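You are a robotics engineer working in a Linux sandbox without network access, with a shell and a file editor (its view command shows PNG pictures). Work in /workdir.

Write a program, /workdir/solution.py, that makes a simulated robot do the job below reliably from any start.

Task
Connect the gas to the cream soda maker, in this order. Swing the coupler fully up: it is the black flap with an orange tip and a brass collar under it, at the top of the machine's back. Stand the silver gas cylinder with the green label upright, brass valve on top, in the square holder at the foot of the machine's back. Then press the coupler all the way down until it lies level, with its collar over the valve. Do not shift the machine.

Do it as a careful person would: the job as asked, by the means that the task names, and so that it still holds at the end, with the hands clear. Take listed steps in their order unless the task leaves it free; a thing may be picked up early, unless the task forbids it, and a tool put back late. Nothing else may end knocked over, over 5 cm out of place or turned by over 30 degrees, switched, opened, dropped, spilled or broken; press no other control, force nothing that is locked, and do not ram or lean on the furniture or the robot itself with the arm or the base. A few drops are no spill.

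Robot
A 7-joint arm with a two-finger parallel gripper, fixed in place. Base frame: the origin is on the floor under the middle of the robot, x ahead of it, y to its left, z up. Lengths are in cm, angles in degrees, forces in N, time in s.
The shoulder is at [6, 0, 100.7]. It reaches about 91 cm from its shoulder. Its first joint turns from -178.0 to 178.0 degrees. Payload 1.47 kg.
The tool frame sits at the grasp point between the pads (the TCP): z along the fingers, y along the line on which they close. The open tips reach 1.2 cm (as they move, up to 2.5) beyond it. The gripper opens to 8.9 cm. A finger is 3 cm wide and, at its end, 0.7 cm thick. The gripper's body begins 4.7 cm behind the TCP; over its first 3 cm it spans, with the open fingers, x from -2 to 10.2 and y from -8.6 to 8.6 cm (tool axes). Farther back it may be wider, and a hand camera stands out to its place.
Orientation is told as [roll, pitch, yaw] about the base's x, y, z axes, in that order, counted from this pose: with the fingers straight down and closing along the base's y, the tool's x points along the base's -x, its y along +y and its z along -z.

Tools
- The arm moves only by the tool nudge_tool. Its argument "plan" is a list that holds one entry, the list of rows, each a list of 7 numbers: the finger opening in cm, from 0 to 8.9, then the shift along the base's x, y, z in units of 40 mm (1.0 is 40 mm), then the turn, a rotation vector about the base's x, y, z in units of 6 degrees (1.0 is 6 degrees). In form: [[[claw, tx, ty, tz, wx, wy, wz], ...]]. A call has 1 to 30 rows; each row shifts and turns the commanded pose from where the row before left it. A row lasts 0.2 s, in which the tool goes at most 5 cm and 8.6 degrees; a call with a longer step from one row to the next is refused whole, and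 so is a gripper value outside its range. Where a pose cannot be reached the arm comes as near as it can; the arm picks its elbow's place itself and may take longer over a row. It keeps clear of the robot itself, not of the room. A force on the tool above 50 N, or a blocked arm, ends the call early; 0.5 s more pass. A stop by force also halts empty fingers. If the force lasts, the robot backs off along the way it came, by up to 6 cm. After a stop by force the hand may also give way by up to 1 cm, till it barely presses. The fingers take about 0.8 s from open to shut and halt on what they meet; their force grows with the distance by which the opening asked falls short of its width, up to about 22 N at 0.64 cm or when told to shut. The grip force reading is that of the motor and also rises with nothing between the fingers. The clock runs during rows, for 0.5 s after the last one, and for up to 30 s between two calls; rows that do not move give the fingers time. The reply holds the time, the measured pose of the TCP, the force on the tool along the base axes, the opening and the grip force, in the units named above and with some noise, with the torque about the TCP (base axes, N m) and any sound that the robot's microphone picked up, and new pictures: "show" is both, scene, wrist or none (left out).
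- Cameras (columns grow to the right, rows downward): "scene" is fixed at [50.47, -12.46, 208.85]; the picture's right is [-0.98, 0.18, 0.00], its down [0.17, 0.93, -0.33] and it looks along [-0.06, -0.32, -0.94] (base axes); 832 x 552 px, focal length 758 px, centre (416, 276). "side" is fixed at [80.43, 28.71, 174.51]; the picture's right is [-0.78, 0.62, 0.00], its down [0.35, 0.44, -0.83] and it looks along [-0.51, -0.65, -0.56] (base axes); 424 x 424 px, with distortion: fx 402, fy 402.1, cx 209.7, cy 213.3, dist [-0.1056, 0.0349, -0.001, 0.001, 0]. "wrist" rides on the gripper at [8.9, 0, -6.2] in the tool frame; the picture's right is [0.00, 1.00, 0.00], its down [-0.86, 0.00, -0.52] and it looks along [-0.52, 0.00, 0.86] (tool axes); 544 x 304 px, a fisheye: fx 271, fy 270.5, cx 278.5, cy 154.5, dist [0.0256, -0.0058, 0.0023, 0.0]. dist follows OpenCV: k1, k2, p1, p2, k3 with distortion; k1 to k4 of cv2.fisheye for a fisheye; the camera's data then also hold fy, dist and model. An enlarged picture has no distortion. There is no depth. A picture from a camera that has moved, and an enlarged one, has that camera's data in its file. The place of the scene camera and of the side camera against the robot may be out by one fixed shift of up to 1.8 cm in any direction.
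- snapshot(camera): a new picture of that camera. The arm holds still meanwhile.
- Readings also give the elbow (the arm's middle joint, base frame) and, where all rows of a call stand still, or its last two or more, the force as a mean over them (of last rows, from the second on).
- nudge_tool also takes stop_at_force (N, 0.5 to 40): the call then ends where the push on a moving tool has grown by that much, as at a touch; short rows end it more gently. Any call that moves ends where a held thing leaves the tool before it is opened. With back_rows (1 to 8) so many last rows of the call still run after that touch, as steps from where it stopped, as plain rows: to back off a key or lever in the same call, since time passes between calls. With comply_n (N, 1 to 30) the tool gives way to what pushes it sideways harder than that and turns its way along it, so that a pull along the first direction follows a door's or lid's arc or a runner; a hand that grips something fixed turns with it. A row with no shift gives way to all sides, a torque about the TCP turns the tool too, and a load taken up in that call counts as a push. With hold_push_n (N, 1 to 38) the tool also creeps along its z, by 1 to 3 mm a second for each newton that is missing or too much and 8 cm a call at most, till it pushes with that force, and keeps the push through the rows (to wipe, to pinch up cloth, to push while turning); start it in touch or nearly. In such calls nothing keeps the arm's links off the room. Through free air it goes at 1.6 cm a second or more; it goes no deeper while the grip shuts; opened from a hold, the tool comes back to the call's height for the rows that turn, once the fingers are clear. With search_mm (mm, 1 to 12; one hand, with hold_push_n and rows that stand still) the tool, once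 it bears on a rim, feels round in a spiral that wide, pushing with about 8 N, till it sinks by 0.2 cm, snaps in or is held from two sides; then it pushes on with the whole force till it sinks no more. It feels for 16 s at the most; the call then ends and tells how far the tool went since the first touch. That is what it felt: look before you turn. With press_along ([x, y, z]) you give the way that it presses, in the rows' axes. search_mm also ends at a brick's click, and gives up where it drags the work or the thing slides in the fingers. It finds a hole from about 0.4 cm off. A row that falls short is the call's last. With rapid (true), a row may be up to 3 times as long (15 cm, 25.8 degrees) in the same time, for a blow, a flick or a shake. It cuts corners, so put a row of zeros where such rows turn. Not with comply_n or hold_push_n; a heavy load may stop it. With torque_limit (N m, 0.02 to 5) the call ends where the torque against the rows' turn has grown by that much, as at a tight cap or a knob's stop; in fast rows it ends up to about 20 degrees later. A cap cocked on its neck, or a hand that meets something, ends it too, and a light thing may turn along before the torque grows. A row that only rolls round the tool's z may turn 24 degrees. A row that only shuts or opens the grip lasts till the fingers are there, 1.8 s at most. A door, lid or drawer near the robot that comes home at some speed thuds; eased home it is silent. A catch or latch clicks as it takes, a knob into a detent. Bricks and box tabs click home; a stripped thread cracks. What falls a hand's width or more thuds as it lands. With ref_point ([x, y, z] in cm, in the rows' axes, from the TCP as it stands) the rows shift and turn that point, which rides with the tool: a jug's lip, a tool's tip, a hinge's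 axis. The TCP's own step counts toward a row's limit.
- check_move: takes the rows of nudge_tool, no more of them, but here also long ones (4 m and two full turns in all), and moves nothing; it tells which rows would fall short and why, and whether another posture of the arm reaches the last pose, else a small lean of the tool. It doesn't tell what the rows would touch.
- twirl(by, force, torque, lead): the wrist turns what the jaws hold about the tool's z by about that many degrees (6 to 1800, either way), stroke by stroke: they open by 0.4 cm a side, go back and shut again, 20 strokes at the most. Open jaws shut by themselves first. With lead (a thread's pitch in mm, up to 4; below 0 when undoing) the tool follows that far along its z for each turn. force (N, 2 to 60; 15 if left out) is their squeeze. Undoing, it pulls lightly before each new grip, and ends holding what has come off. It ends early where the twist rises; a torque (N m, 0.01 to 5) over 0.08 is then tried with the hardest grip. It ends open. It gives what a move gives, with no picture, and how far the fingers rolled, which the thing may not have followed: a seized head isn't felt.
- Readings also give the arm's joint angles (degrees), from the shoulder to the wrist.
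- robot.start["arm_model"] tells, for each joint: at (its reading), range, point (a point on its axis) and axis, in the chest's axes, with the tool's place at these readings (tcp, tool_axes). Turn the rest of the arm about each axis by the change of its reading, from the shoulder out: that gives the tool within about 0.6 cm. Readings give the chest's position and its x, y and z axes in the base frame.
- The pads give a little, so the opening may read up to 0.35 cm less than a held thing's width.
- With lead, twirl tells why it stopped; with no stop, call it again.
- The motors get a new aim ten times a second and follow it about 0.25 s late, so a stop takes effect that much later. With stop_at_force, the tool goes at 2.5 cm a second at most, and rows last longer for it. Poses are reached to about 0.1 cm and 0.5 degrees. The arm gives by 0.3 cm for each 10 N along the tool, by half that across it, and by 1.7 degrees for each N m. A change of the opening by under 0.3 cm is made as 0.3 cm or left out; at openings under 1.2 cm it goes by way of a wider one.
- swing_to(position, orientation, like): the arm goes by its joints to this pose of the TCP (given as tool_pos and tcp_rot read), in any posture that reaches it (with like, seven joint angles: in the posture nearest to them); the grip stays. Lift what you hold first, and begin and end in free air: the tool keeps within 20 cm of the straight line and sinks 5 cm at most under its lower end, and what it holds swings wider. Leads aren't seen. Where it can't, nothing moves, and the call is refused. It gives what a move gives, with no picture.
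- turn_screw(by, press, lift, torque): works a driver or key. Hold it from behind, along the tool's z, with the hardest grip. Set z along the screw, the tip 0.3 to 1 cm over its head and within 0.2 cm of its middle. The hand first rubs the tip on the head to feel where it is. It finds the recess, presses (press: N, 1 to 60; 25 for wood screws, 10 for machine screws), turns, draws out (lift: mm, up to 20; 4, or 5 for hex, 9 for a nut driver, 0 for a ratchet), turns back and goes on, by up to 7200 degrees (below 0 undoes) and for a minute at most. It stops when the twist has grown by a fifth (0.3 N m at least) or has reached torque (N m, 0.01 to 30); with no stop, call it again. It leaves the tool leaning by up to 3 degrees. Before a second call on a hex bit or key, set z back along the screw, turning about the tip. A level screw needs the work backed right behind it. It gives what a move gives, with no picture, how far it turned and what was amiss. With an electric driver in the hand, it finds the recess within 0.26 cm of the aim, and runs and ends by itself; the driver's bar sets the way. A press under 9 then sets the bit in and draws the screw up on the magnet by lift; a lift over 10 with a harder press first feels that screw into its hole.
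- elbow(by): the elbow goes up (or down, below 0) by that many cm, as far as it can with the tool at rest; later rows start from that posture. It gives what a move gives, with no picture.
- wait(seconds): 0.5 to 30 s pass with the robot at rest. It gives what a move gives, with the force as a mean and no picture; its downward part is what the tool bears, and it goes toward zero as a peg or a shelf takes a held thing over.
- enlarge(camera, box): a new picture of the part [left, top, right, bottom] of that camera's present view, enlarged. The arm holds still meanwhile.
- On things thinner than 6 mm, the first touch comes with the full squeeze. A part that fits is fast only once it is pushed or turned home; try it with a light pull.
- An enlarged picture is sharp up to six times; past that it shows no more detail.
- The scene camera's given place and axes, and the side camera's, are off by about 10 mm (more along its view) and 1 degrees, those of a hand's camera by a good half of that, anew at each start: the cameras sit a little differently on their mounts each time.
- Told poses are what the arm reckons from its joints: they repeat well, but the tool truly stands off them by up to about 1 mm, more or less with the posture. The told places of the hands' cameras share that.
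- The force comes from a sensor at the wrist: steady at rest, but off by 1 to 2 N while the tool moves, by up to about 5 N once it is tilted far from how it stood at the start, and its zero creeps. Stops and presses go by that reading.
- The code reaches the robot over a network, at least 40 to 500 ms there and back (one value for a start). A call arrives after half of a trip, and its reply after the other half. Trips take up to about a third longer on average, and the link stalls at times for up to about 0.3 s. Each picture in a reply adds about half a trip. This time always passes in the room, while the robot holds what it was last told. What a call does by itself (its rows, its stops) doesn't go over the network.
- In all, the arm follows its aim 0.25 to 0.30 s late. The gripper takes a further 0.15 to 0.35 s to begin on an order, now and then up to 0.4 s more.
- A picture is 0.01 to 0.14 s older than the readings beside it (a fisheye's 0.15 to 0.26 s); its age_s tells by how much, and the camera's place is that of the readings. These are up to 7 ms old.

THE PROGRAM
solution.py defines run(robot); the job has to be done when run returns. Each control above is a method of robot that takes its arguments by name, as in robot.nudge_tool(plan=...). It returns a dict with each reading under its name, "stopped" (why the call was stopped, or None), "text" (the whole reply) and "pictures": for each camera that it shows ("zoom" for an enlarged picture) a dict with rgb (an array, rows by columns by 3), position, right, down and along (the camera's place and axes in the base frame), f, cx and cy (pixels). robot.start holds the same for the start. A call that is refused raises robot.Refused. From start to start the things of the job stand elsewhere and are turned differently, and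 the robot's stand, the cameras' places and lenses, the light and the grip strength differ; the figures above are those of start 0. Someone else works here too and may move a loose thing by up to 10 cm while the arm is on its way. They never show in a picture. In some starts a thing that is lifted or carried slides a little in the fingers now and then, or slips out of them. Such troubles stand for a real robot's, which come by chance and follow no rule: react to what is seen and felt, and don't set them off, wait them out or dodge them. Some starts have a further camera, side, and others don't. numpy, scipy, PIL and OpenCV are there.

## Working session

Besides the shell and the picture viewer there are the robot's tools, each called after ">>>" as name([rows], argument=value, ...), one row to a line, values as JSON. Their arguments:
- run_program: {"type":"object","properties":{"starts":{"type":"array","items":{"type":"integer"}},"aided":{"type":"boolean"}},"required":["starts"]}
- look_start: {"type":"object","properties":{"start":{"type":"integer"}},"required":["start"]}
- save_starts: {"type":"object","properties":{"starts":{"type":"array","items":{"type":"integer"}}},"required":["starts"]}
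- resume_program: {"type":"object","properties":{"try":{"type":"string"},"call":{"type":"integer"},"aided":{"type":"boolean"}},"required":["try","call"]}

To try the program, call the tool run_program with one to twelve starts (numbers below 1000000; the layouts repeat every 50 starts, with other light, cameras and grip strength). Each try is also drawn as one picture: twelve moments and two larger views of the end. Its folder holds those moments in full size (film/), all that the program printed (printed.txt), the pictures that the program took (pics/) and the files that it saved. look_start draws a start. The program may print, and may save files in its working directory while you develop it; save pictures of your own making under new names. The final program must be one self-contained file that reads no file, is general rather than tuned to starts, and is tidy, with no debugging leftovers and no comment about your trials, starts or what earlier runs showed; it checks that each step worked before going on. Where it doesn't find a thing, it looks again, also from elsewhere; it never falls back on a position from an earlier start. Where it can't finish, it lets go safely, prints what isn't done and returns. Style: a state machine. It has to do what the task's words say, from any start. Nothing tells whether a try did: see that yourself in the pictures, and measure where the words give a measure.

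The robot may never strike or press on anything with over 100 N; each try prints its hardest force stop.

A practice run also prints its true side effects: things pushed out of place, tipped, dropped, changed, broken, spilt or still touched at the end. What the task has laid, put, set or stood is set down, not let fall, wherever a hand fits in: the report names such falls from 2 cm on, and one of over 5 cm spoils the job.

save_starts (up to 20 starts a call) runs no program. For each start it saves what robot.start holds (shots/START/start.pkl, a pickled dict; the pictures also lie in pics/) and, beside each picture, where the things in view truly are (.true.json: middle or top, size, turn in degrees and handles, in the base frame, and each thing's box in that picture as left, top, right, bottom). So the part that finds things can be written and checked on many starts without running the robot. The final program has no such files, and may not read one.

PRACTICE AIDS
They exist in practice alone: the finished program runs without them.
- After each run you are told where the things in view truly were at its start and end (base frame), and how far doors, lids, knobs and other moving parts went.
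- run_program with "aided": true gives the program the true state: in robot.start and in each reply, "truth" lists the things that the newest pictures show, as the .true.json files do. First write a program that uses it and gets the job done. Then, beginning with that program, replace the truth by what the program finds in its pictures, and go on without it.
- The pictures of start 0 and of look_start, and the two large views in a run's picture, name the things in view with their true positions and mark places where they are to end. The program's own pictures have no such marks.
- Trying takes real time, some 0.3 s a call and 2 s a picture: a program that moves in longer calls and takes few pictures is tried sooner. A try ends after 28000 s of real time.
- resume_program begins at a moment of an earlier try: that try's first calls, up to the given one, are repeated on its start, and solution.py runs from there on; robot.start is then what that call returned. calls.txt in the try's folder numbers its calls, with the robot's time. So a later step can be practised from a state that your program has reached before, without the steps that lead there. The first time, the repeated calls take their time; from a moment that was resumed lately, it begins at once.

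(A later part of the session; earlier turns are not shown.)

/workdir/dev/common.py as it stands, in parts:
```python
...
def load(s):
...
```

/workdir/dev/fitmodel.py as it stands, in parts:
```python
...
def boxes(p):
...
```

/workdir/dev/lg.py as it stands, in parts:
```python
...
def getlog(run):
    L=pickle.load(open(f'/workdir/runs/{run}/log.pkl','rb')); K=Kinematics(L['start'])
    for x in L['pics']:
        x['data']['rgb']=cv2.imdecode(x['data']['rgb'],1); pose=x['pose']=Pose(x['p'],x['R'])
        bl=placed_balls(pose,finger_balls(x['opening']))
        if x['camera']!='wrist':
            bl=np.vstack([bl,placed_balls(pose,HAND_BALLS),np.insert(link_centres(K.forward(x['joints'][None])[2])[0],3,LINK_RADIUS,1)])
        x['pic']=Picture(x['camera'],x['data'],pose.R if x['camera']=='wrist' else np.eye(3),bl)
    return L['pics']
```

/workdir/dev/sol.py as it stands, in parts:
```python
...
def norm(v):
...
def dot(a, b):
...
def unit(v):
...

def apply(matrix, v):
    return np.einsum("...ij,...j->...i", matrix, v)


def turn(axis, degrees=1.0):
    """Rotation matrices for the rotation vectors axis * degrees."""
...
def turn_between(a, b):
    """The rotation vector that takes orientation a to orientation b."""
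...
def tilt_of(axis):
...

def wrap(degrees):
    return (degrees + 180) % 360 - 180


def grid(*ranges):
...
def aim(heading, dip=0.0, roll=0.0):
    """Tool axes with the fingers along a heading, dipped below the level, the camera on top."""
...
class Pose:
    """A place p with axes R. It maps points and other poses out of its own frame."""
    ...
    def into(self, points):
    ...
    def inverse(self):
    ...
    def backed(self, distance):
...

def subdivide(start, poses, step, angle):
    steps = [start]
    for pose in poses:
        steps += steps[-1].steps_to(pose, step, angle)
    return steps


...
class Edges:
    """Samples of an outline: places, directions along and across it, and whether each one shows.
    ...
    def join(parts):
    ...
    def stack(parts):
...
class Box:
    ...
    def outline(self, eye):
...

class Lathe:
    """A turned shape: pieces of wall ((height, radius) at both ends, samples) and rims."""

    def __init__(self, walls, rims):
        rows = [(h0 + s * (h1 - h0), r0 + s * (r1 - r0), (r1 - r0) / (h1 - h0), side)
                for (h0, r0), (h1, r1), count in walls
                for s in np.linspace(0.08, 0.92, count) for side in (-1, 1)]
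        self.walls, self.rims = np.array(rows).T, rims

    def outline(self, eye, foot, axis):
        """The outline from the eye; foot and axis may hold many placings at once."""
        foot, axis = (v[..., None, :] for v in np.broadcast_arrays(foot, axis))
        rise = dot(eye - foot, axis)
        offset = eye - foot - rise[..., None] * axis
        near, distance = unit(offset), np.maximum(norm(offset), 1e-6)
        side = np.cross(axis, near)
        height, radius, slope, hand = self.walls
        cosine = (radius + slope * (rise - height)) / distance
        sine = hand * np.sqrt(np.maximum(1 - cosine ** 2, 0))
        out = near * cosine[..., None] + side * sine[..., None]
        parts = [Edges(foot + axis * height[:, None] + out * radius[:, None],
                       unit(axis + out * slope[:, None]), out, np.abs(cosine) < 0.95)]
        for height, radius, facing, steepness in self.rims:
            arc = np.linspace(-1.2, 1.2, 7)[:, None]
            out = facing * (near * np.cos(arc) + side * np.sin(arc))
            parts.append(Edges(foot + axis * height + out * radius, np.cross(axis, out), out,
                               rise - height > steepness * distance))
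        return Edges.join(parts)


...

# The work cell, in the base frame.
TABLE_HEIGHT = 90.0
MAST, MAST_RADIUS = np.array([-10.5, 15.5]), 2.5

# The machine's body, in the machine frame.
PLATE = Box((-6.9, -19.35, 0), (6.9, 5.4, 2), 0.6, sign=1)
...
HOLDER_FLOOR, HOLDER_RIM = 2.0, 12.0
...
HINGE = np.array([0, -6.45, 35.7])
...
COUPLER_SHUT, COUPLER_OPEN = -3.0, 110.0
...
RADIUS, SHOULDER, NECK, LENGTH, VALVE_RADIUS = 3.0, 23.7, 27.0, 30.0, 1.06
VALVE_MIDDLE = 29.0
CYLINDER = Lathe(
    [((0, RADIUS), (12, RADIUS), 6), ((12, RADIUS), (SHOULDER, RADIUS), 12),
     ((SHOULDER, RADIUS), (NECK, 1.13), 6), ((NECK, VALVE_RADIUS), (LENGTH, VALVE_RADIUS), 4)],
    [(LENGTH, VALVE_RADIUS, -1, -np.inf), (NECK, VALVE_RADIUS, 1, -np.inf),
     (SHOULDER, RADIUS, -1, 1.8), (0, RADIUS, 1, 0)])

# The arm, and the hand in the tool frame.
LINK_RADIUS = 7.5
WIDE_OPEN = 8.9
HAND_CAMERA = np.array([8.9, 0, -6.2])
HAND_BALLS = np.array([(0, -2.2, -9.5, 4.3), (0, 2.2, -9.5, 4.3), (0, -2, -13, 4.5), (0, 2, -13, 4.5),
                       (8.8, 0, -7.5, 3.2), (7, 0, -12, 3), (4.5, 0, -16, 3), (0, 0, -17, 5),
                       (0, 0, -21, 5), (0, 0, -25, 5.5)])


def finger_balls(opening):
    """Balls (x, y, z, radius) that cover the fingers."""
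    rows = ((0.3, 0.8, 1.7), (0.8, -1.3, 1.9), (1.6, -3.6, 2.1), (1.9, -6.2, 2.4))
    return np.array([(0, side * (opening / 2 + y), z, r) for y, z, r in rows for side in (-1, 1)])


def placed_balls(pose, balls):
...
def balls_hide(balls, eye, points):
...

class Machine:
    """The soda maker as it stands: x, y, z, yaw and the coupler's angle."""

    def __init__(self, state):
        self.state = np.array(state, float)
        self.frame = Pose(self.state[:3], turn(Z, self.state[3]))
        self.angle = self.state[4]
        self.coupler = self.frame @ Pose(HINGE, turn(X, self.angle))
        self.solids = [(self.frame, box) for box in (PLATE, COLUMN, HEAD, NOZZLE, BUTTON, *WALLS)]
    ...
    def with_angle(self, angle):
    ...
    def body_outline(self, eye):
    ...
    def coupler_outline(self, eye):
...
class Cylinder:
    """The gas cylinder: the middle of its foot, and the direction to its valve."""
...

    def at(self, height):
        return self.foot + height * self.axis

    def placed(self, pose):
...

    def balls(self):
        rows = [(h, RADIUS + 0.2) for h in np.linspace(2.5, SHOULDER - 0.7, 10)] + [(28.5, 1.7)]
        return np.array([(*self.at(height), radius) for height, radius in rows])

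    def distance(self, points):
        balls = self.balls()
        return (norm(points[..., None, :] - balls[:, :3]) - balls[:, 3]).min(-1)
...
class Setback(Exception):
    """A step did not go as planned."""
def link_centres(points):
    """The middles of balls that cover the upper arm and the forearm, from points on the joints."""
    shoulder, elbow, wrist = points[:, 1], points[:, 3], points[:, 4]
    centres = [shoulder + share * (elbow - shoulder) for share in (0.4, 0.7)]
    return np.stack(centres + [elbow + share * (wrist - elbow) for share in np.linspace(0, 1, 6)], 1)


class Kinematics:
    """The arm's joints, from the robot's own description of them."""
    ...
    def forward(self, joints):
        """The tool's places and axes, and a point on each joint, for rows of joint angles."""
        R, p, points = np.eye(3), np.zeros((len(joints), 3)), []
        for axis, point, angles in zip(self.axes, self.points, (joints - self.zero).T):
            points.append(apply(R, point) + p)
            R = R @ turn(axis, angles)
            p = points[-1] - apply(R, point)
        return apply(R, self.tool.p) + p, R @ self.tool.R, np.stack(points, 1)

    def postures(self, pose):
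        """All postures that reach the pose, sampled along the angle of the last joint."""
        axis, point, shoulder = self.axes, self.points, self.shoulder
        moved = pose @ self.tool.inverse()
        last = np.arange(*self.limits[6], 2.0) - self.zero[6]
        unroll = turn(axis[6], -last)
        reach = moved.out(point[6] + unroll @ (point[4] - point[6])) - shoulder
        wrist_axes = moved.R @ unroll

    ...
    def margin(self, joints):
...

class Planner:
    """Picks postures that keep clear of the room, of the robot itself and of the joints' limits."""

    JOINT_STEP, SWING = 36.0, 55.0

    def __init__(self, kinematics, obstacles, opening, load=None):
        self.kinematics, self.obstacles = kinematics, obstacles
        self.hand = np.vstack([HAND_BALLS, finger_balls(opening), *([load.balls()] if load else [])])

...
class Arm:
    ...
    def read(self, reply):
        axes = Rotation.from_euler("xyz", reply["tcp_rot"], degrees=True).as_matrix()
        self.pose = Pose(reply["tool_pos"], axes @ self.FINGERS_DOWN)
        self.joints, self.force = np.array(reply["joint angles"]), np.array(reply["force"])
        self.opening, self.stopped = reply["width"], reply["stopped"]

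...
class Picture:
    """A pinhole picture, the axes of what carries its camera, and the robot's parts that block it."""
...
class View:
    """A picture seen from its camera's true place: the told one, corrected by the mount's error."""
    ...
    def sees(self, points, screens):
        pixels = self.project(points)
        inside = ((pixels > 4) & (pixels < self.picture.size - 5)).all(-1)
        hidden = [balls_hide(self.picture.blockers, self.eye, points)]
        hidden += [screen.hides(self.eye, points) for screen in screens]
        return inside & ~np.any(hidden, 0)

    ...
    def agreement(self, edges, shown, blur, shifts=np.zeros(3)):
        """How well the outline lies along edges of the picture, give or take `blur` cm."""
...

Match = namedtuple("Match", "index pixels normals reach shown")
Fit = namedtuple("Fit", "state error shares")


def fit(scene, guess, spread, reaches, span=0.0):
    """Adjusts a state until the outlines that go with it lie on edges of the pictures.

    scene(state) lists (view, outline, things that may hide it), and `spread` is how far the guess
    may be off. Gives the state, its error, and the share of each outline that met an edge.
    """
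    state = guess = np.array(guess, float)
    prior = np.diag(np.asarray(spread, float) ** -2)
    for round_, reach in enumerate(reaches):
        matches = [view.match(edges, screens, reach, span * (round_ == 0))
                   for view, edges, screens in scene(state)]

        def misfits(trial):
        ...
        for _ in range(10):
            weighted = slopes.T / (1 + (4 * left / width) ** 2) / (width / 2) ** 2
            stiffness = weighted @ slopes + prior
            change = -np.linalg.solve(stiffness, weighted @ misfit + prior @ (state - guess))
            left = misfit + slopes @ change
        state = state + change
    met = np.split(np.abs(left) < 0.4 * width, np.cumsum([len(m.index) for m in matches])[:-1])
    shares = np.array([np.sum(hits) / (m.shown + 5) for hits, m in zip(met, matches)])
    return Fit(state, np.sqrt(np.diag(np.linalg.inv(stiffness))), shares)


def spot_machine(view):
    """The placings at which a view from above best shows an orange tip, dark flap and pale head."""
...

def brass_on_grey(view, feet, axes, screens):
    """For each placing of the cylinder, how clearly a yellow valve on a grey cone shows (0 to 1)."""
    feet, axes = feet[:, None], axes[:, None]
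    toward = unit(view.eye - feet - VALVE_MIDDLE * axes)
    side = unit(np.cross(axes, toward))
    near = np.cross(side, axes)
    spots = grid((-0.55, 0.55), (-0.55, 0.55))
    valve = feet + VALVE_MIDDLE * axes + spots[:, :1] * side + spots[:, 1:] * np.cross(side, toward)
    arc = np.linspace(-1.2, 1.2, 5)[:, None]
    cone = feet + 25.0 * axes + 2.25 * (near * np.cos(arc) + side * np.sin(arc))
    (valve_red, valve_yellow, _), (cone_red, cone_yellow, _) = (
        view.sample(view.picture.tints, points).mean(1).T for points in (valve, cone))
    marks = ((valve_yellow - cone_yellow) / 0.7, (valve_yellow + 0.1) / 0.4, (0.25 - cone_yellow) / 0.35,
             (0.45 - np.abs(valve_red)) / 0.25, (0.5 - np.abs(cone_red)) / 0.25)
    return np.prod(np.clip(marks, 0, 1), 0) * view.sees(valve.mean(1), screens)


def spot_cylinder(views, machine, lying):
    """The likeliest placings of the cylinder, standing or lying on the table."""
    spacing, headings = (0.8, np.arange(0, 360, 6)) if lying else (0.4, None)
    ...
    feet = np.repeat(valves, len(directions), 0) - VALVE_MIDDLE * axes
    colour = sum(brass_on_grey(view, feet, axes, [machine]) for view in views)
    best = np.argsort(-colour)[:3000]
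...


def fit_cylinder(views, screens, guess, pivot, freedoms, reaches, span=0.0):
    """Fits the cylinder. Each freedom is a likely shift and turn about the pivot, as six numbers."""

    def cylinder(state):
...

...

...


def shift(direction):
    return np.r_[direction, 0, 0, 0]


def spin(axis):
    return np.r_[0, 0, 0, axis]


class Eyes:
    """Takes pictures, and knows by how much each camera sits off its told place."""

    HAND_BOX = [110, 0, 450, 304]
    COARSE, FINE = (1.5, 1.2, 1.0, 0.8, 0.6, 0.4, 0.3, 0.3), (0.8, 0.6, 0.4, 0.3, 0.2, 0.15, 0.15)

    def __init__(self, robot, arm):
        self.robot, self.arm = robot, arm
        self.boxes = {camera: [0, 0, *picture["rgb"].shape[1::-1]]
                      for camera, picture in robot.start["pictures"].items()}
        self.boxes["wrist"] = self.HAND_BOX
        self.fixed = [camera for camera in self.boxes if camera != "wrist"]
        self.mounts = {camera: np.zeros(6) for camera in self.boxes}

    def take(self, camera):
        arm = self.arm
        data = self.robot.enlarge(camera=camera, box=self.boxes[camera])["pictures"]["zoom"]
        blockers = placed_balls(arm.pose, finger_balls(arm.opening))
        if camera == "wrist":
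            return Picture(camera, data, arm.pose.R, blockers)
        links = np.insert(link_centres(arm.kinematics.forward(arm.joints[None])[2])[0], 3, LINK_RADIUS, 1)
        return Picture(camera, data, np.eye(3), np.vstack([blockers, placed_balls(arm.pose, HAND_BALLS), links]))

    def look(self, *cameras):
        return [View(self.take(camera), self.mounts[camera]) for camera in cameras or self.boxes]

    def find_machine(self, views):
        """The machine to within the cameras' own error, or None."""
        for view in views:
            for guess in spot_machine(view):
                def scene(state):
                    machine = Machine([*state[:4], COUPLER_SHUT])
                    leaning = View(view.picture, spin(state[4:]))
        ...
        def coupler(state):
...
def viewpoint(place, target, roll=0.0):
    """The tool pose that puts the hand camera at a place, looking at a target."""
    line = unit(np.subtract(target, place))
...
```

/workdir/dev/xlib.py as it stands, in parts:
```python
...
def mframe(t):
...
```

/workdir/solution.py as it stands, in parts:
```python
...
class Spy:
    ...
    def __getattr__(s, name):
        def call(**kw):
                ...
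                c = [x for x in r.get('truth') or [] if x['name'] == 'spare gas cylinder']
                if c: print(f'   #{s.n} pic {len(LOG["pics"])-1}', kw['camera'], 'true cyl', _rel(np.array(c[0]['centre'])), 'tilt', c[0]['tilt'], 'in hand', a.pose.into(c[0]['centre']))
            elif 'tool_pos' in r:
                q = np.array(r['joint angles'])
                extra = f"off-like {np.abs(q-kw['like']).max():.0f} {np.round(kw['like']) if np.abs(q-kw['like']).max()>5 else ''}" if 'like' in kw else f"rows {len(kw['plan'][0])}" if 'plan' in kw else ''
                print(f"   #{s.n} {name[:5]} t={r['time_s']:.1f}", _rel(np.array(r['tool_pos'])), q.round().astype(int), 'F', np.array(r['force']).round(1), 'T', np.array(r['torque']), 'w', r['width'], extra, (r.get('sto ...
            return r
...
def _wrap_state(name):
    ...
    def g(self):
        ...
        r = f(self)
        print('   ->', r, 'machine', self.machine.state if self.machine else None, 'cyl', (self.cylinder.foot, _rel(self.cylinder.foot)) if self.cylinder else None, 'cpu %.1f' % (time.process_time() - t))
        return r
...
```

View /workdir/dev/a.png

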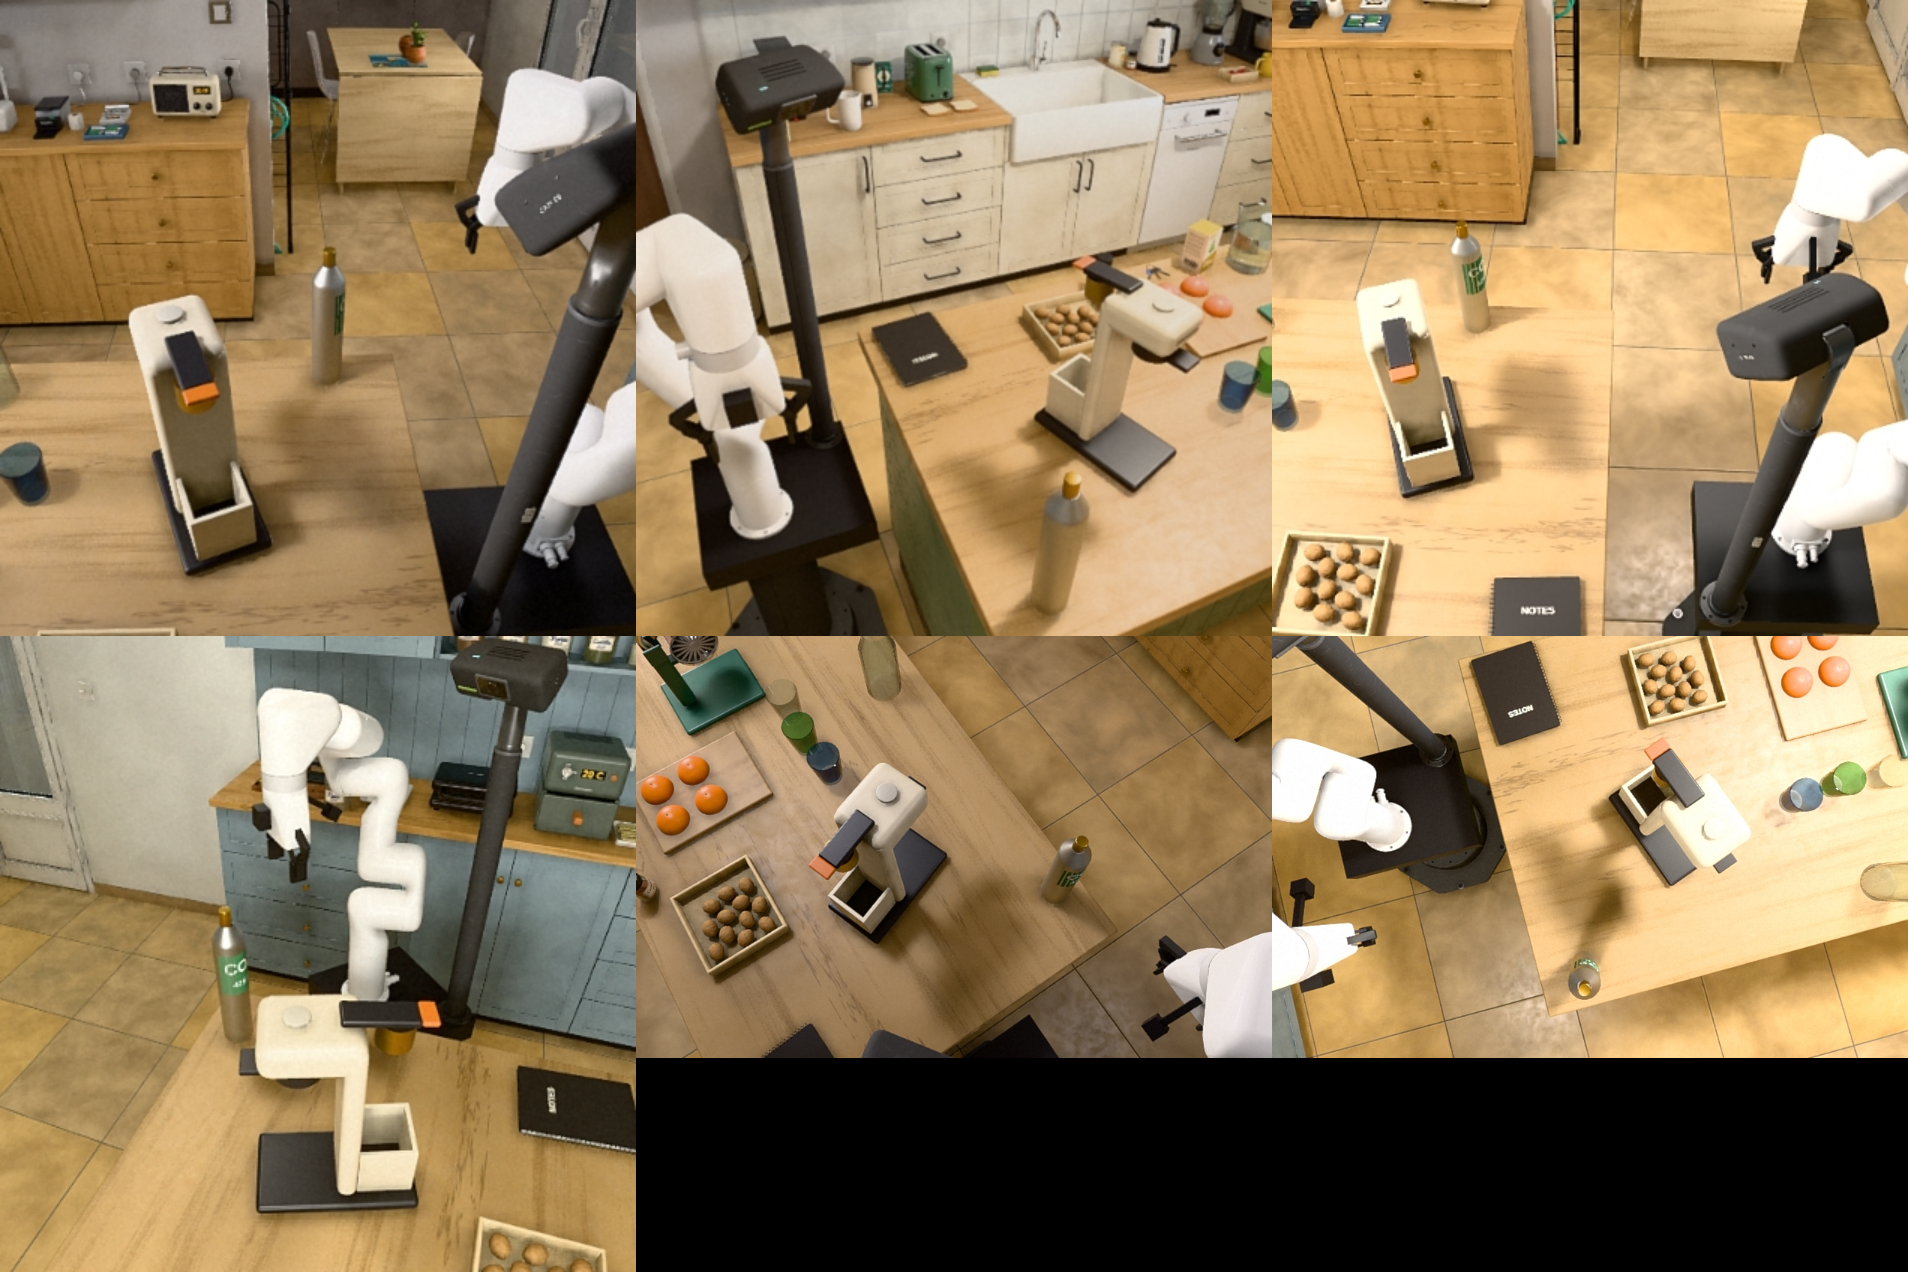

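```bash
cd /workdir/runs; head -13 015_start13/full.txt | cut -c1-200; grep -h "fit_cylinder" -A1 015_*/full.txt | grep -v "^--" | paste - - | sed 's/fit fit_cylinder.scene//; s/  */ /g' | awk '{print}' | cut -c1-170 | awk '!s[substr($0,40,40)]++' | head -70; cat > /workdir/dev/t4.py <<'EOF'
from lg import *
# triangulate the mast head from side pictures
pts={20:[(781-636,92)],16:[(1802-1272,325)],21:[(508,675-636)]}
A=[];b=[]
for s,px in pts.items():
    d=load(s)[0]['pictures']['side']; u=np.array(px[0])*424/636
    K=np.array([[d['f'],0,d['cx']],[0,d['fy'],d['cy']],[0,0,1]]); n=cv2.undistortPoints(u[None,None].astype(float),K,np.array(d['dist']))[0,0]
    r=unit(n[0]*np.array(d['right'])+n[1]*np.array(d['down'])+d['along']); P=np.eye(3)-np.outer(r,r); A.append(P); b.append(P@d['position'])
x=np.linalg.lstsq(np.vstack(A),np.hstack(b),rcond=None)[0]; print(x,[(a@x-c).round(1) for a,c in zip(A,b)])
EOF
cd /workdir/dev; python t4.py
```

```text
== locate_
   #1 pic 0 scene true cyl [ 33.7  39.6 105. ] tilt 0 in hand [-3.58 28.35 17.85]
   #2 pic 1 side true cyl [ 33.7  39.6 105. ] tilt 0 in hand [-3.58 28.35 17.85]
      fit Eyes.find_machine.scene [ -2.49  58.49  87.64 109.61  -0.27   0.22  -0.01] err [0.63 0.22 0.15 0.98 0.1 ] shares [0.88]
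      fit fit_cylinder.scene [-0.1  -0.03] err [0.03 0.02] shares [0.45]
      cyl [32.19 39.14 90.  ] [-29.87 -26.18   0.  ] colours [1.]
      fit fit_cylinder.scene [-0.    0.23] err [0.02 0.02] shares [0.51]
      cyl [-31.61  69.66  90.  ] [20.29 23.68  0.  ] colours [0.93]
      fit fit_cylinder.scene [-0.06  0.  ] err [0.02 0.03] shares [0.44]
      cyl [-2.53 54.8  90.  ] [-3.46  1.27  0.  ] colours [0.39]
      fit fit_cylinder.scene [ 0.04  0.25 -0.15] err [0.03 0.16 0.29] shares [0.56]
      cyl [-32.11  24.93  93.  ] [-21.67  39.16   3.  ] colours [1.]
   -> State.SURVEY machine [ -2.49  58.49  90.   109.61  -3.  ] cyl (array([-32.11,  24.93,  93.  ]), array([-21.67,  39.16,   3.  ])) cpu 1.3
 [ 0.08 -0.1 ] err [0.02 0.03] shares [0.65]	 cyl [ 46.56 -53.8 90. ] [ -2.28 -26.74 0. ] colours [1.]
 [0.05 0.02] err [0.01 0.02] shares [0.78 0.85 0.82]	 cyl [ 47.71 -54.75 90.06] [ -1.16 -28.04 0. ] colours [1. 1. 0.95]
 [-0.03 -0.09] err [0.02 0.01] shares [0.71]	 cyl [ 47.66 -54.92 90.06] [ -1.14 -28.21 0. ] colours [0.54]
 [-0.01 0.1 ] err [0.02 0.01] shares [0.76]	 cyl [ 47.63 -54.73 90.06] [ -1.24 -28.05 0. ] colours [0.93]
 [-0.01 -0.04] err [0.02 0.01] shares [0.7]	 cyl [ 47.61 -54.81 90.06] [ -1.23 -28.13 0. ] colours [1.]
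 [ 0.01 -0.01] err [0.02 0.01] shares [0.67]	 cyl [ 47.63 -54.83 90.06] [ -1.2 -28.14 0. ] colours [1.]
 [-0.06 0.01] err [0.01 0.01] shares [0.85 0.66 0.73]	 cyl [ 60.43 -29.78 92.06] [-0.11 -0.03 2. ] colours [0.94 1. 0.88]
 [-0.1 -0.03] err [0.03 0.02] shares [0.45]	 cyl [32.19 39.14 90. ] [-29.87 -26.18 0. ] colours [1.]
 [-0. 0.23] err [0.02 0.02] shares [0.51]	 cyl [-31.61 69.66 90. ] [20.29 23.68 0. ] colours [0.93]
 [-0.06 0. ] err [0.02 0.03] shares [0.44]	 cyl [-2.53 54.8 90. ] [-3.46 1.27 0. ] colours [0.39]
 [ 0.04 0.25 -0.15] err [0.03 0.16 0.29] shares [0.56]	 cyl [-32.11 24.93 93. ] [-21.67 39.16 3. ] colours [1.]
 [ 0.07 -0.02] err [0.03 0.02] shares [0.65 0. 0.79]	 cyl [33.74 39.57 89.99] [-30.19 -26.65 0. ] colours [1. 0. 0.]
 [0. 0.] err [1. 1.] shares [0.]	 cyl [33.74 39.57 89.99] [-30.19 -26.65 0. ] colours [0.]
 [ 0.05 -0.03] err [0.03 0.02] shares [0.71 0. 0.68]	 cyl [33.69 39.53 89.99] [-30.2 -26.59 0. ] colours [1. 0. 0.]
 [0. 0.] err [1. 1.] shares [0.]	 cyl [33.69 39.53 89.99] [-30.2 -26.59 0. ] colours [0.]
 [ 0.05 -0.03] err [0.03 0.02] shares [0.71 0. 0.75]	 cyl [33.7 39.53 89.99] [-30.21 -26.6 0. ] colours [1. 0. 0.]
 [0. 0.] err [1. 1.] shares [0.]	 cyl [33.7 39.53 89.99] [-30.21 -26.6 0. ] colours [0.]
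 [ 0.05 -0.03] err [0.03 0.02] shares [0.68 0. 0.7 ]	 cyl [33.71 39.55 89.99] [-30.2 -26.61 0. ] colours [1. 0. 0.]
 [0. 0.] err [1. 1.] shares [0.]	 cyl [33.71 39.55 89.99] [-30.2 -26.61 0. ] colours [0.]
 [ 0.05 -0.03] err [0.03 0.02] shares [0.66 0. 0.72]	 cyl [33.7 39.54 89.99] [-30.2 -26.6 0. ] colours [1. 0. 0.]
 [0. 0.] err [1. 1.] shares [0.]	 cyl [33.7 39.54 89.99] [-30.2 -26.6 0. ] colours [0.]
 [ 0.05 -0.03] err [0.03 0.02] shares [0.74 0. 0.72]	 cyl [33.7 39.53 89.99] [-30.21 -26.6 0. ] colours [1. 0. 0.]
 [-0.07 0. ] err [0.03 0.02] shares [0.69]	 cyl [45.46 72.41 90. ] [-15.82 -33.15 0. ] colours [1.]
 [0.01 0.03] err [0.03 0.02] shares [0.65 0. 0.77]	 cyl [44.42 70.05 89.97] [-15.75 -32.66 0. ] colours [1. 0. 1.]
 [-0.02 0. ] err [0.01 0.01] shares [0.74]	 cyl [44.37 70.05 89.97] [-15.74 -32.62 0. ] colours [0.99]
 [ 0.01 -0.02] err [0.01 0.01] shares [0.65]	 cyl [44.39 70.02 89.97] [-15.78 -32.63 0. ] colours [1.]
 [0.01 0.01] err [0.01 0.02] shares [0.67]	 cyl [44.41 70.03 89.97] [-15.77 -32.65 0. ] colours [1.]
 [0.02 0.04] err [0.01 0.01] shares [0.7]	 cyl [44.44 70.12 89.97] [-15.7 -32.71 0. ] colours [0.]
 [0. 0.06] err [0.01 0.01] shares [0.52 0.76 0.77]	 cyl [44.41 70.11 89.97] [-15.7 -32.67 0. ] colours [1. 0.92 1. ]
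 [-0.01 0.02] err [0.01 0.01] shares [0.76]	 cyl [44.39 70.15 89.97] [-15.65 -32.67 0. ] colours [0.98]
 [ 0.01 -0.07] err [0.01 0.02] shares [0.63]	 cyl [44.42 70.02 89.97] [-15.79 -32.65 0. ] colours [1.]
 [ 0. -0.01] err [0.01 0.02] shares [0.63]	 cyl [44.43 70. 89.97] [-15.81 -32.65 0. ] colours [1.]
 [-0.01 0.07] err [0.01 0.02] shares [0.57]	 cyl [44.41 70.13 89.97] [-15.68 -32.68 0. ] colours [0.]
 [0. 0.05] err [0.01 0.01] shares [0.55 0.81 0.79]	 cyl [44.41 70.09 89.97] [-15.71 -32.67 0. ] colours [1. 0.91 1. ]
 [ 0. -0.] err [0.01 0.01] shares [0.74]	 cyl [44.41 70.08 89.97] [-15.72 -32.67 0. ] colours [0.99]
 [-0.01 -0.04] err [0.01 0.01] shares [0.66]	 cyl [44.39 70. 89.97] [-15.8 -32.62 0. ] colours [1.]
 [0.01 0.01] err [0.01 0.02] shares [0.71]	 cyl [44.4 70.01 89.97] [-15.78 -32.63 0. ] colours [1.]
 [0.01 0.06] err [0.01 0.01] shares [0.68]	 cyl [44.41 70.13 89.97] [-15.68 -32.68 0. ] colours [0.]
 [0. 0.06] err [0.01 0.01] shares [0.53 0.77 0.76]	 cyl [44.41 70.12 89.97] [-15.69 -32.68 0. ] colours [1. 0.91 1. ]
 [-0.05 -0. ] err [0.01 0.01] shares [0.79]	 cyl [44.32 70.11 89.97] [-15.66 -32.59 0. ] colours [0.99]
 [ 0.04 -0.04] err [0.01 0.01] shares [0.65]	 cyl [44.4 70.03 89.97] [-15.77 -32.64 0. ] colours [1.]
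 [-0. -0.01] err [0.01 0.02] shares [0.67]	 cyl [44.39 70.01 89.97] [-15.78 -32.63 0. ] colours [1.]
 [0.03 0.06] err [0.01 0.02] shares [0.62]	 cyl [44.45 70.14 89.97] [-15.69 -32.73 0. ] colours [0.]
 [0.01 0.05] err [0.01 0.01] shares [0.6 0.77 0.76]	 cyl [44.41 70.11 89.97] [-15.7 -32.68 0. ] colours [1. 0.9 1. ]
 [-0.01 -0.01] err [0.01 0.01] shares [0.72]	 cyl [44.4 70.09 89.97] [-15.71 -32.66 0. ] colours [0.99]
 [-0.01 -0.06] err [0.01 0.01] shares [0.65]	 cyl [44.38 69.97 89.97] [-15.82 -32.6 0. ] colours [1.]
 [0. 0.02] err [0.01 0.02] shares [0.72]	 cyl [44.39 70. 89.97] [-15.79 -32.62 0. ] colours [1.]
 [0.02 0.08] err [0.01 0.02] shares [0.67]	 cyl [44.43 70.15 89.97] [-15.66 -32.71 0. ] colours [0.]
 [0.01 0.05] err [0.01 0.01] shares [0.5 0.75 0.77]	 cyl [44.42 70.11 89.97] [-15.7 -32.68 0. ] colours [1. 0.92 1. ]
 [0.06 0. ] err [0.02 0.03] shares [0.66]	 cyl [ 4.53 -76.79 90. ] [-14.32 -28.99 0. ] colours [1.]
 [0.09 0.13] err [0.01 0.02] shares [0.69 0.3 0.74]	 cyl [ 7.39 -76.15 90.18] [-14.85 -26.78 0. ] colours [1. 0. 1.]
 [-0.11 0.15] err [0.01 0.01] shares [0.73]	 cyl [ 7.18 -75.86 90.18] [-15.17 -26.61 0. ] colours [1.]
 [ 0.08 -0.06] err [0.01 0.02] shares [0.74]	 cyl [ 7.34 -75.98 90.18] [-14.97 -26.65 0. ] colours [1.]
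 [-0.04 0.02] err [0.01 0.02] shares [0.57]	 cyl [ 7.27 -75.95 90.18] [-15.05 -26.65 0. ] colours [1.]
 [0.01 0.02] err [0.01 0.02] shares [0.65]	 cyl [ 7.29 -75.91 90.18] [-15.04 -26.61 0. ] colours [0.]
 [ 0.08 -0.04] err [0.01 0.02] shares [0.5 0.52 0.77]	 cyl [ 7.35 -76.08 90.18] [-14.91 -26.73 0. ] colours [0. 0.96 1. ]
 [-0.05 0.09] err [0.01 0.01] shares [0.76]	 cyl [ 7.25 -75.9 90.18] [-15.09 -26.61 0. ] colours [1.]
 [-0.01 -0.04] err [0.01 0.02] shares [0.7]	 cyl [ 7.23 -75.98 90.18] [-15.07 -26.7 0. ] colours [1.]
 [0. 0.] err [0.01 0.02] shares [0.65]	 cyl [ 7.23 -75.98 90.18] [-15.06 -26.69 0. ] colours [1.]
 [ 0.03 -0.02] err [0.01 0.02] shares [0.62]	 cyl [ 7.3 -76.02 90.18] [-14.99 -26.7 0. ] colours [0.]
 [ 0.07 -0.21] err [0.01 0.02] shares [0.47 0.64 0.8 ]	 cyl [ 7.35 -76.02 90.18] [-14.95 -26.68 0. ] colours [0. 0.96 1. ]
 [-0.01 0.05] err [0.01 0.01] shares [0.78]	 cyl [ 7.32 -75.92 90.18] [-15.01 -26.6 0. ] colours [1.]
 [-0.01 0.02] err [0.01 0.02] shares [0.77]	 cyl [ 7.31 -75.89 90.18] [-15.03 -26.58 0. ] colours [1.]
 [ 0.07 -0.04] err [0.01 0.02] shares [0.63]	 cyl [ 7.46 -75.97 90.18] [-14.86 -26.59 0. ] colours [1.]
 [-0.13 0.04] err [0.01 0.02] shares [0.73]	 cyl [ 7.2 -75.88 90.18] [-15.13 -26.62 0. ] colours [0.]
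 [ 0.07 -0.01] err [0.01 0.02] shares [0.42 0.61 0.78]	 cyl [ 7.34 -76.02 90.18] [-14.95 -26.69 0. ] colours [1. 0.94 1. ]
 [-0.03 0.07] err [0.01 0.02] shares [0.73]	 cyl [ 7.28 -75.89 90.18] [-15.06 -26.59 0. ] colours [1.]
 [0.01 0.03] err [0.01 0.02] shares [0.65]	 cyl [ 7.29 -75.83 90.18] [-15.07 -26.53 0. ] colours [1.]
 [-0.02 -0.06] err [0.01 0.02] shares [0.59]	 cyl [ 7.26 -75.94 90.18] [-15.06 -26.65 0. ] colours [1.]
 [-0.02 0.01] err [0.01 0.02] shares [0.61]	 cyl [ 7.22 -75.92 90.18] [-15.1 -26.65 0. ] colours [0.]
[ -6.4   21.05 152.84] [array([ 0.2, -0. , -0.8]), array([ 0.3, -0.4,  0.4]), array([-0.5,  0.4,  0.4])]
```

```bash
cd /workdir/dev; cat > t5.py <<'EOF'
from lg import *
import sys
rows=[]
for s in sorted(int(x) for x in os.listdir('../shots'))[int(sys.argv[1])::2]:
    d,t=load(s); o,M,yaw=mframe(t)
    v=View(Picture('scene',d['pictures']['scene'],np.eye(3),np.zeros((0,4))),np.zeros(6))
    m=Eyes.find_machine(type('E',(),dict(COARSE=Eyes.COARSE)),[v]); c=np.array(t['spare gas cylinder']['centre'])
    for lying in (0,1):
        for g in spot_cylinder([v],m,lying):
            f,r=fit_cylinder([v],[m],g,g.at(20),[shift(2*X),shift(2*Y)]+[spin(8*Z)]*lying,Eyes.FINE)
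            e=f.outline(v.eye); sh=e.shown&v.sees(e.points,[m]); top=(e.points-f.foot)@f.axis>23
            rows.append((s,lying,int(norm((f.foot-c)[:2])<5 and not lying),r.shares[0],brass_on_grey(v,f.foot[None],f.axis[None],[m])[0],v.agreement(e,sh,0.15),v.agreement(e,sh&top,0.15),v.agreement(e,sh&~top,0.15),*m.frame.into(f.at(29))[:2],f,v))
pickle.dump([r[:-2] for r in rows],open(f't5_{sys.argv[1]}.pkl','wb'))
EOF
(python t5.py 0 & python t5.py 1; wait); python - <<'EOF'
import pickle,numpy as np
np.set_printoptions(precision=2,suppress=True,linewidth=200)
R=np.array(pickle.load(open('/workdir/dev/t5_0.pkl','rb'))+pickle.load(open('/workdir/dev/t5_1.pkl','rb')))
T=R[R[:,2]==1]; print(len(T)); print(T[np.argsort(T[:,5])][:10]); print(np.percentile(T[:,3:8],[0,5,50,100],axis=0))
for l in (0,1):
    F=R[(R[:,2]==0)&(R[:,1]==l)]; print(len(F)); print(F[np.argsort(-F[:,5]*np.minimum(F[:,4]+.3,1))][:14])
EOF
```

```text
70
[[ 79.     0.     1.     0.74   1.     0.29   0.49   0.1  -20.9  -11.99]
 [ 61.     0.     1.     0.47   1.     0.35   0.5    0.18 -29.62 -22.34]
 [109.     0.     1.     0.48   1.     0.41   0.22   0.49 -20.69 -26.88]
 [ 77.     0.     1.     0.78   0.98   0.43   0.4    0.26 -35.23 -23.29]
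 [  9.     0.     1.     0.56   1.     0.44   0.38   0.41 -24.68 -30.65]
 [ 55.     0.     1.     0.64   1.     0.44   0.39   0.41 -26.41 -31.58]
 [104.     0.     1.     0.57   1.     0.45   0.48   0.35 -27.66 -10.17]
 [107.     0.     1.     0.71   0.99   0.46   0.51   0.36 -32.58 -25.83]
 [  4.     0.     1.     0.82   0.98   0.47   0.53   0.35 -28.31  -9.1 ]
 [ 13.     0.     1.     0.47   1.     0.47   0.43   0.43 -29.9  -26.17]]
[[0.47 0.53 0.29 0.22 0.1 ]
 [0.54 0.87 0.43 0.37 0.34]
 [0.74 1.   0.56 0.48 0.54]
 [0.88 1.   0.73 0.63 0.69]]
140
[[  6.     0.     0.     0.31   0.69   0.35   0.21   0.4   23.26 -18.45]
 [ 55.     0.     0.     0.44   0.49   0.4    0.25   0.4   -0.15  -2.42]
 [102.     0.     0.     0.5    1.     0.3   -0.05   0.49  -2.11  -0.73]
 [ 20.     0.     0.     0.39   0.75   0.27   0.17   0.3   21.99 -19.07]
 [ 76.     0.     0.     0.43   0.61   0.29   0.09   0.39  22.42 -20.79]
 [ 52.     0.     0.     0.36   0.61   0.27   0.32   0.15  18.47 -14.06]
 [ 56.     0.     0.     0.31   0.98   0.24   0.04   0.35  22.98 -18.03]
 [  6.     0.     0.     0.27   1.     0.24   0.05   0.34 -63.02  10.54]
 [ 75.     0.     0.     0.4    0.73   0.24   0.15   0.23  -1.     1.83]
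 [ 61.     0.     0.     0.31   0.62   0.25   0.09   0.35  18.88 -18.81]
 [101.     0.     0.     0.3    0.6    0.26  -0.     0.41  24.14 -16.96]
 [  9.     0.     0.     0.49   0.9    0.23   0.07   0.36  -1.82  -1.36]
 [ 58.     0.     0.     0.3    0.52   0.28   0.08   0.35  24.34 -17.24]
 [ 11.     0.     0.     0.35   0.97   0.23   0.19   0.22 -34.07  12.6 ]]
210
[[ 77.     1.     0.     0.48   0.96   0.35   0.29   0.35 -48.68  28.19]
 [ 69.     1.     0.     0.45   0.94   0.34   0.29   0.32  -7.85 -42.08]
 [ 77.     1.     0.     0.62   0.63   0.36   0.36   0.    39.28  26.62]
 [ 65.     1.     0.     0.49   1.     0.31   0.27   0.28  -2.61 -28.12]
 [ 24.     1.     0.     0.3    0.85   0.3    0.28   0.24 -67.17  -0.15]
 [102.     1.     0.     0.56   1.     0.3    0.07   0.46 -29.27  28.5 ]
 [ 68.     1.     0.     0.57   0.7    0.29   0.1    0.41 -16.32 -33.41]
 [ 29.     1.     0.     0.25   1.     0.29   0.22   0.31 -37.64  21.81]
 [100.     1.     0.     0.48   0.81   0.29   0.09   0.48 -37.5    0.99]
 [ 11.     1.     0.     0.33   1.     0.29   0.27   0.26 -31.99  14.97]
 [  1.     1.     0.     0.52   1.     0.29   0.21   0.31 -36.22   8.85]
 [ 15.     1.     0.     0.53   1.     0.28   0.24   0.27  -7.87 -34.62]
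 [102.     1.     0.     0.51   0.98   0.28   0.12   0.37 -35.08  12.36]
 [ 28.     1.     0.     0.62   1.     0.28   0.28   0.    43.13  26.11]]
```

```bash
cd /workdir/dev; cp -r src src_old; python - <<'EOF'
import re
s=open('src/a_geometry.py').read()
s=s.replace('''def wrap(degrees):''','''def heading_of(direction):
    return float(np.degrees(np.arctan2(direction[1], direction[0])))


def wrap(degrees):''')
s=s.replace('''def apply(matrix, v):''','''def apply(matrix, v):''')
s=s.replace('''def subdivide(start, poses, step, angle):
    steps = [start]
    for pose in poses:
''','''def subdivide(corners, step, angle):
    """Closely spaced poses from the first corner through all the others."""
    steps = list(corners[:1])
    for pose in corners[1:]:
''')
open('src/a_geometry.py','w').write(s)

s=open('src/b_shapes.py').read()
s=s.replace('''class Lathe:''','''class Balls:
    """A solid that is covered by balls, each given as x, y, z and radius."""

    def __init__(self, rows):
        self.rows = np.array(rows, float)
        self.centres, self.radii = self.rows[:, :3], self.rows[:, 3]

    def __add__(self, other):
        return Balls(np.vstack([self.rows, other.rows]))

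    def placed(self, pose):
        return Balls(np.column_stack([pose.out(self.centres), self.radii]))

    def hides(self, eye, points):
        rays, offsets = points - eye, self.centres - eye
        depth = unit(rays) @ offsets.T
        hit = dot(offsets, offsets) - depth ** 2 < self.radii ** 2
        return (hit & (depth > 0) & (depth < norm(rays)[..., None])).any(-1)

    def distance(self, points):
        gaps = cdist(points.reshape(-1, 3), self.centres) - self.radii
        return gaps.min(1).reshape(points.shape[:-1])


class Lathe:''')
s=s.replace('''# The work cell, in the base frame.
TABLE_HEIGHT = 90.0
MAST, MAST_RADIUS = np.array([-10.5, 15.5]), 2.5
''','''# The worktop, and the camera mast on the robot's own stand, in the base frame.
TABLE_HEIGHT = 90.0
MAST = Balls([(-10.5, 15.5, z, 2.6) for z in range(80, 146, 3)] + [(-7, 20, 153, 10)])
''')
a=s.index('# The arm, and the hand in the tool frame.'); b=s.index('class Machine:')
s=s[:a]+'''# The arm, and the hand in the tool frame.
LINK_RADIUS = 7.5
WIDE_OPEN = 8.9
HAND_CAMERA = np.array([8.9, 0, -6.2])
HAND = Balls([(0, -2.2, -9.5, 4.3), (0, 2.2, -9.5, 4.3), (0, -2, -13, 4.5), (0, 2, -13, 4.5),
              (8.8, 0, -7.5, 3.2), (7, 0, -12, 3), (4.5, 0, -16, 3),
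              (0, 0, -17, 5), (0, 0, -21, 5), (0, 0, -25, 5.5)])


def fingers(opening):
    rows = ((0.3, 0.8, 1.7), (0.8, -1.3, 1.9), (1.6, -3.6, 2.1), (1.9, -6.2, 2.4))
    return Balls([(0, side * (opening / 2 + y), z, r) for y, z, r in rows for side in (-1, 1)])


'''+s[b:]
a=s.index('    def balls(self):')
s=s[:a]+'''    def balls(self):
        rows = [(h, RADIUS + 0.2) for h in np.linspace(2.5, SHOULDER - 0.7, 10)] + [(28.5, 1.7)]
        return Balls([(*self.at(height), radius) for height, radius in rows])


'''
s=s.replace('''    def at(self, height):
        return self.foot + height * self.axis
''','''    @property
    def lies(self):
        return tilt_of(self.axis) > 45

    def at(self, height):
        return self.foot + height * self.axis
''')
open('src/b_shapes.py','w').write(s)

s=open('src/c_arm.py').read()
a=s.index('class Planner:')
s=s[:a]
s=s.replace('''    centres = [shoulder + share * (elbow - shoulder) for share in (0.4, 0.7)]
    return np.stack(centres + [elbow + share * (wrist - elbow) for share in np.linspace(0, 1, 6)], 1)
''','''    upper_arm = [shoulder + share * (elbow - shoulder) for share in (0.4, 0.7)]
    forearm = [elbow + share * (wrist - elbow) for share in np.linspace(0, 1, 6)]
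    return np.stack(upper_arm + forearm, 1)
''')
s=s.replace('''    """The middles of balls that cover the upper arm and the forearm, from points on the joints."""''','''    """The middles of balls that cover the upper arm and forearm, from points on the joints."""''')
s=s.replace('''    def postures(self, pose):''','''    def poses(self, joints):
        return list(map(Pose, *self.forward(np.array(joints))[:2]))

    def postures(self, pose):''')
s+='''Options = namedtuple("Options", "joints cost")
NO_OPTIONS = Options(np.zeros((0, 7)), np.zeros(0))


def either(choices):
    return Options(*map(np.concatenate, zip(*choices)))


def chains(stages):
    """The cheapest chain of close postures from each option of the first stage, with its cost."""
    longest_step = 36.0
    joints, total = stages[-1]
    found = joints[:, None]
    for joints, cost in reversed(stages[:-1]):
        if len(found) == 0 or len(joints) == 0:
            return np.zeros((0, len(stages), 7)), np.zeros(0)
        step = cdist(joints, found[:, 0])
        through = np.where(step < longest_step, step * (1 + step / 40), np.inf) + total
        total = cost + through.min(1)
        found = np.concatenate([joints[:, None], found[through.argmin(1)]], 1)
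        found, total = found[np.isfinite(total)], total[np.isfinite(total)]
    return found, total


def onward(stages, surcharge=0.0):
    """Those options of the first stage from which all the later stages can be gone through."""
    found, total = chains(stages)
    return Options(found[:, 0], total + surcharge)


class Planner:
    """Picks postures that keep clear of the room, of the robot itself and of the joints' limits.

    `hand` covers what moves with the tool; on free ways it stays `headroom` above the table.
    """

    LONGEST_SWING = 55.0

    def __init__(self, kinematics, obstacles, hand, headroom=22.0):
        self.kinematics, self.obstacles = kinematics, [MAST, *obstacles]
        self.hand, self.headroom = hand, headroom

    def gap(self, centres, radii, table_margin=0.0):
        """The least gap between each row of balls and the room."""
        gaps = [thing.distance(centres) for thing in self.obstacles]
        gaps.append(centres[..., 2] - TABLE_HEIGHT - table_margin)
        return (np.min(gaps, 0) - radii).min(-1)

    def hand_gap(self, pose):
        return self.gap(pose.out(self.hand.centres), self.hand.radii)

    def arm_gaps(self, hand_centres, points):
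        """The least gap between the arm and the room, or between the arm and the hand."""
        links = link_centres(points)
        trunk = np.concatenate([points[:, 1:2], points[:, 1:2] - 12 * Z, links[:, :3]], 1)
        to_hand = norm(hand_centres[..., None, :] - trunk[:, None]).min(-1) - self.hand.radii
        return np.minimum(self.gap(links, LINK_RADIUS, 2.5), to_hand.min(-1) - LINK_RADIUS)

    def options(self, pose):
        """Clear postures at a pose; the cost favours a high elbow and room everywhere."""
        hand_gap = self.hand_gap(pose)
        joints = self.kinematics.postures(pose) if hand_gap > 0.8 else ()
        if len(joints) == 0:
            return NO_OPTIONS
        points = self.kinematics.forward(joints)[2]
        gaps = np.minimum(self.arm_gaps(pose.out(self.hand.centres), points), hand_gap)
        elbow_rise = points[:, 3, 2] - points[:, 1, 2]
        shortfalls = (0.5 * (30 - elbow_rise), 3 * (5 - gaps), 50 - joints[:, 3],
                      25 - self.kinematics.margin(joints))
        return Options(joints[gaps > 0], np.maximum(shortfalls, 0).sum(0)[gaps > 0])

    def among(self, poses):
        return either(map(self.options, poses))

    def along(self, corners):
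        return [self.options(pose) for pose in subdivide(corners, 3.0, 8.0)]

    def is_clear(self, corners, widening=0.0):
        """Whether even turns of the joints through the corners keep about as clear as the ends."""
        joints = np.vstack([np.linspace(a, b, 3 + int(norm(b - a) / 5))
                            for a, b in zip(corners, corners[1:])])
        if self.kinematics.margin(joints[1:]).min() < 0:
            return False
        places, axes, points = self.kinematics.forward(joints)
        hand = places[:, None] + self.hand.centres @ np.swapaxes(axes, 1, 2)
        room = np.column_stack([self.gap(hand, self.hand.radii), self.arm_gaps(hand, points),
                                (hand[..., 2] - self.hand.radii).min(1) - TABLE_HEIGHT])
        eased = [room[end] + np.outer(norm(places - places[end]), (widening, 0, 0))
                 for end in (0, -1)]
        needed = np.minimum(np.minimum(*eased), (6.5, 2.5, self.headroom)) - (0.7, 0.5, 2.0)
        detour = cdist(places, np.linspace(places[0], places[-1], 20)).min(1).max()
        return bool((room >= needed).all()) and detour < 25

    def free_way(self, start, goals, chance, least_spread):
        """Postures that lead from `start` to a cheap goal, by way of random ones if need be."""
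        picked = []
        for goal in goals.joints[np.argsort(goals.cost + 0.7 * norm(goals.joints - start))]:
            if len(picked) < 10 and all(norm(goal - other) > 30 for other in picked):
                picked.append(goal)
        for goal, spread in itertools.product(picked, np.linspace(least_spread, 45, 120)):
            between = np.linspace(start, goal, 4)[1:3] + chance.normal(0, spread, 7)
            between += chance.normal(0, spread / 3, (2, 7))
            corners = [start, *between, goal] if spread else [start, goal]
            if self.is_clear(corners, widening=0.15):
                legs = (np.linspace(a, b, 2 + int(np.abs(b - a).max() / self.LONGEST_SWING))[1:]
                        for a, b in zip(corners, corners[1:]))
                return list(itertools.chain(*legs))
        raise Setback("there is no clear way for the arm")

    def stride(self, chain):
        """How far along the chain one even turn of the joints may go and keep the tool on it."""
        poses = self.kinematics.poses(chain)
        for last in range(len(chain) - 1, 1, -1):
            places, axes, _ = self.kinematics.forward(np.linspace(chain[0], chain[last], 12))
            line = subdivide(poses[:last + 1], 0.5, 1.5)
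            off = np.hypot(cdist(places, [pose.p for pose in line]),
                           12 * cdist(axes.reshape(-1, 9), [pose.R.ravel() for pose in line]))
            if off.min(1).max() < 1.0 and self.is_clear([chain[0], chain[last]]):
                return last
        return 1


class Arm:
    """Moves the tool and keeps the newest readings."""

    FINGERS_DOWN = np.diag([-1.0, 1.0, -1.0])

    def __init__(self, robot):
        self.robot, self.kinematics = robot, Kinematics(robot.start)
        self.grip, self.chance = WIDE_OPEN, np.random.default_rng(0)
        self.read(robot.start)
        self.commanded = self.pose

    def read(self, reply):
        axes = Rotation.from_euler("xyz", reply["tcp_rot"], degrees=True).as_matrix()
        self.pose = Pose(reply["tool_pos"], axes @ self.FINGERS_DOWN)
        self.joints = np.array(reply["joint angles"])
        self.force, self.torque = np.array(reply["force"]), np.array(reply["torque"])
        self.opening, self.stopped = reply["width"], reply["stopped"]

    def is_at(self, pose):
        return norm(self.pose.p - pose.p) < 0.8 and norm(turn_between(self.pose.R, pose.R)) < 3

    def send(self, rows, **limits):
        rows = [[float(value) for value in (self.grip, *row)] for row in rows]
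        self.read(self.robot.nudge_tool(plan=[rows], **limits))

    def set_fingers(self, opening):
        if opening != self.grip:
            self.grip = opening
            self.send([np.zeros(6)])

    def settle(self):
        self.read(self.robot.wait(seconds=0.5))

    def line(self, poses, speed, **limits):
        """Goes straight from pose to pose at a speed in cm/s; False if it did not get there."""
        steps = subdivide([self.commanded, *poses], speed / 5, min(speed / 2, 7.0))
        rows = [[*(b.p - a.p) / 4, *turn_between(a.R, b.R) / 6] for a, b in zip(steps, steps[1:])]
        for first in range(0, len(rows), 30):
            self.send(rows[first:first + 30], **limits)
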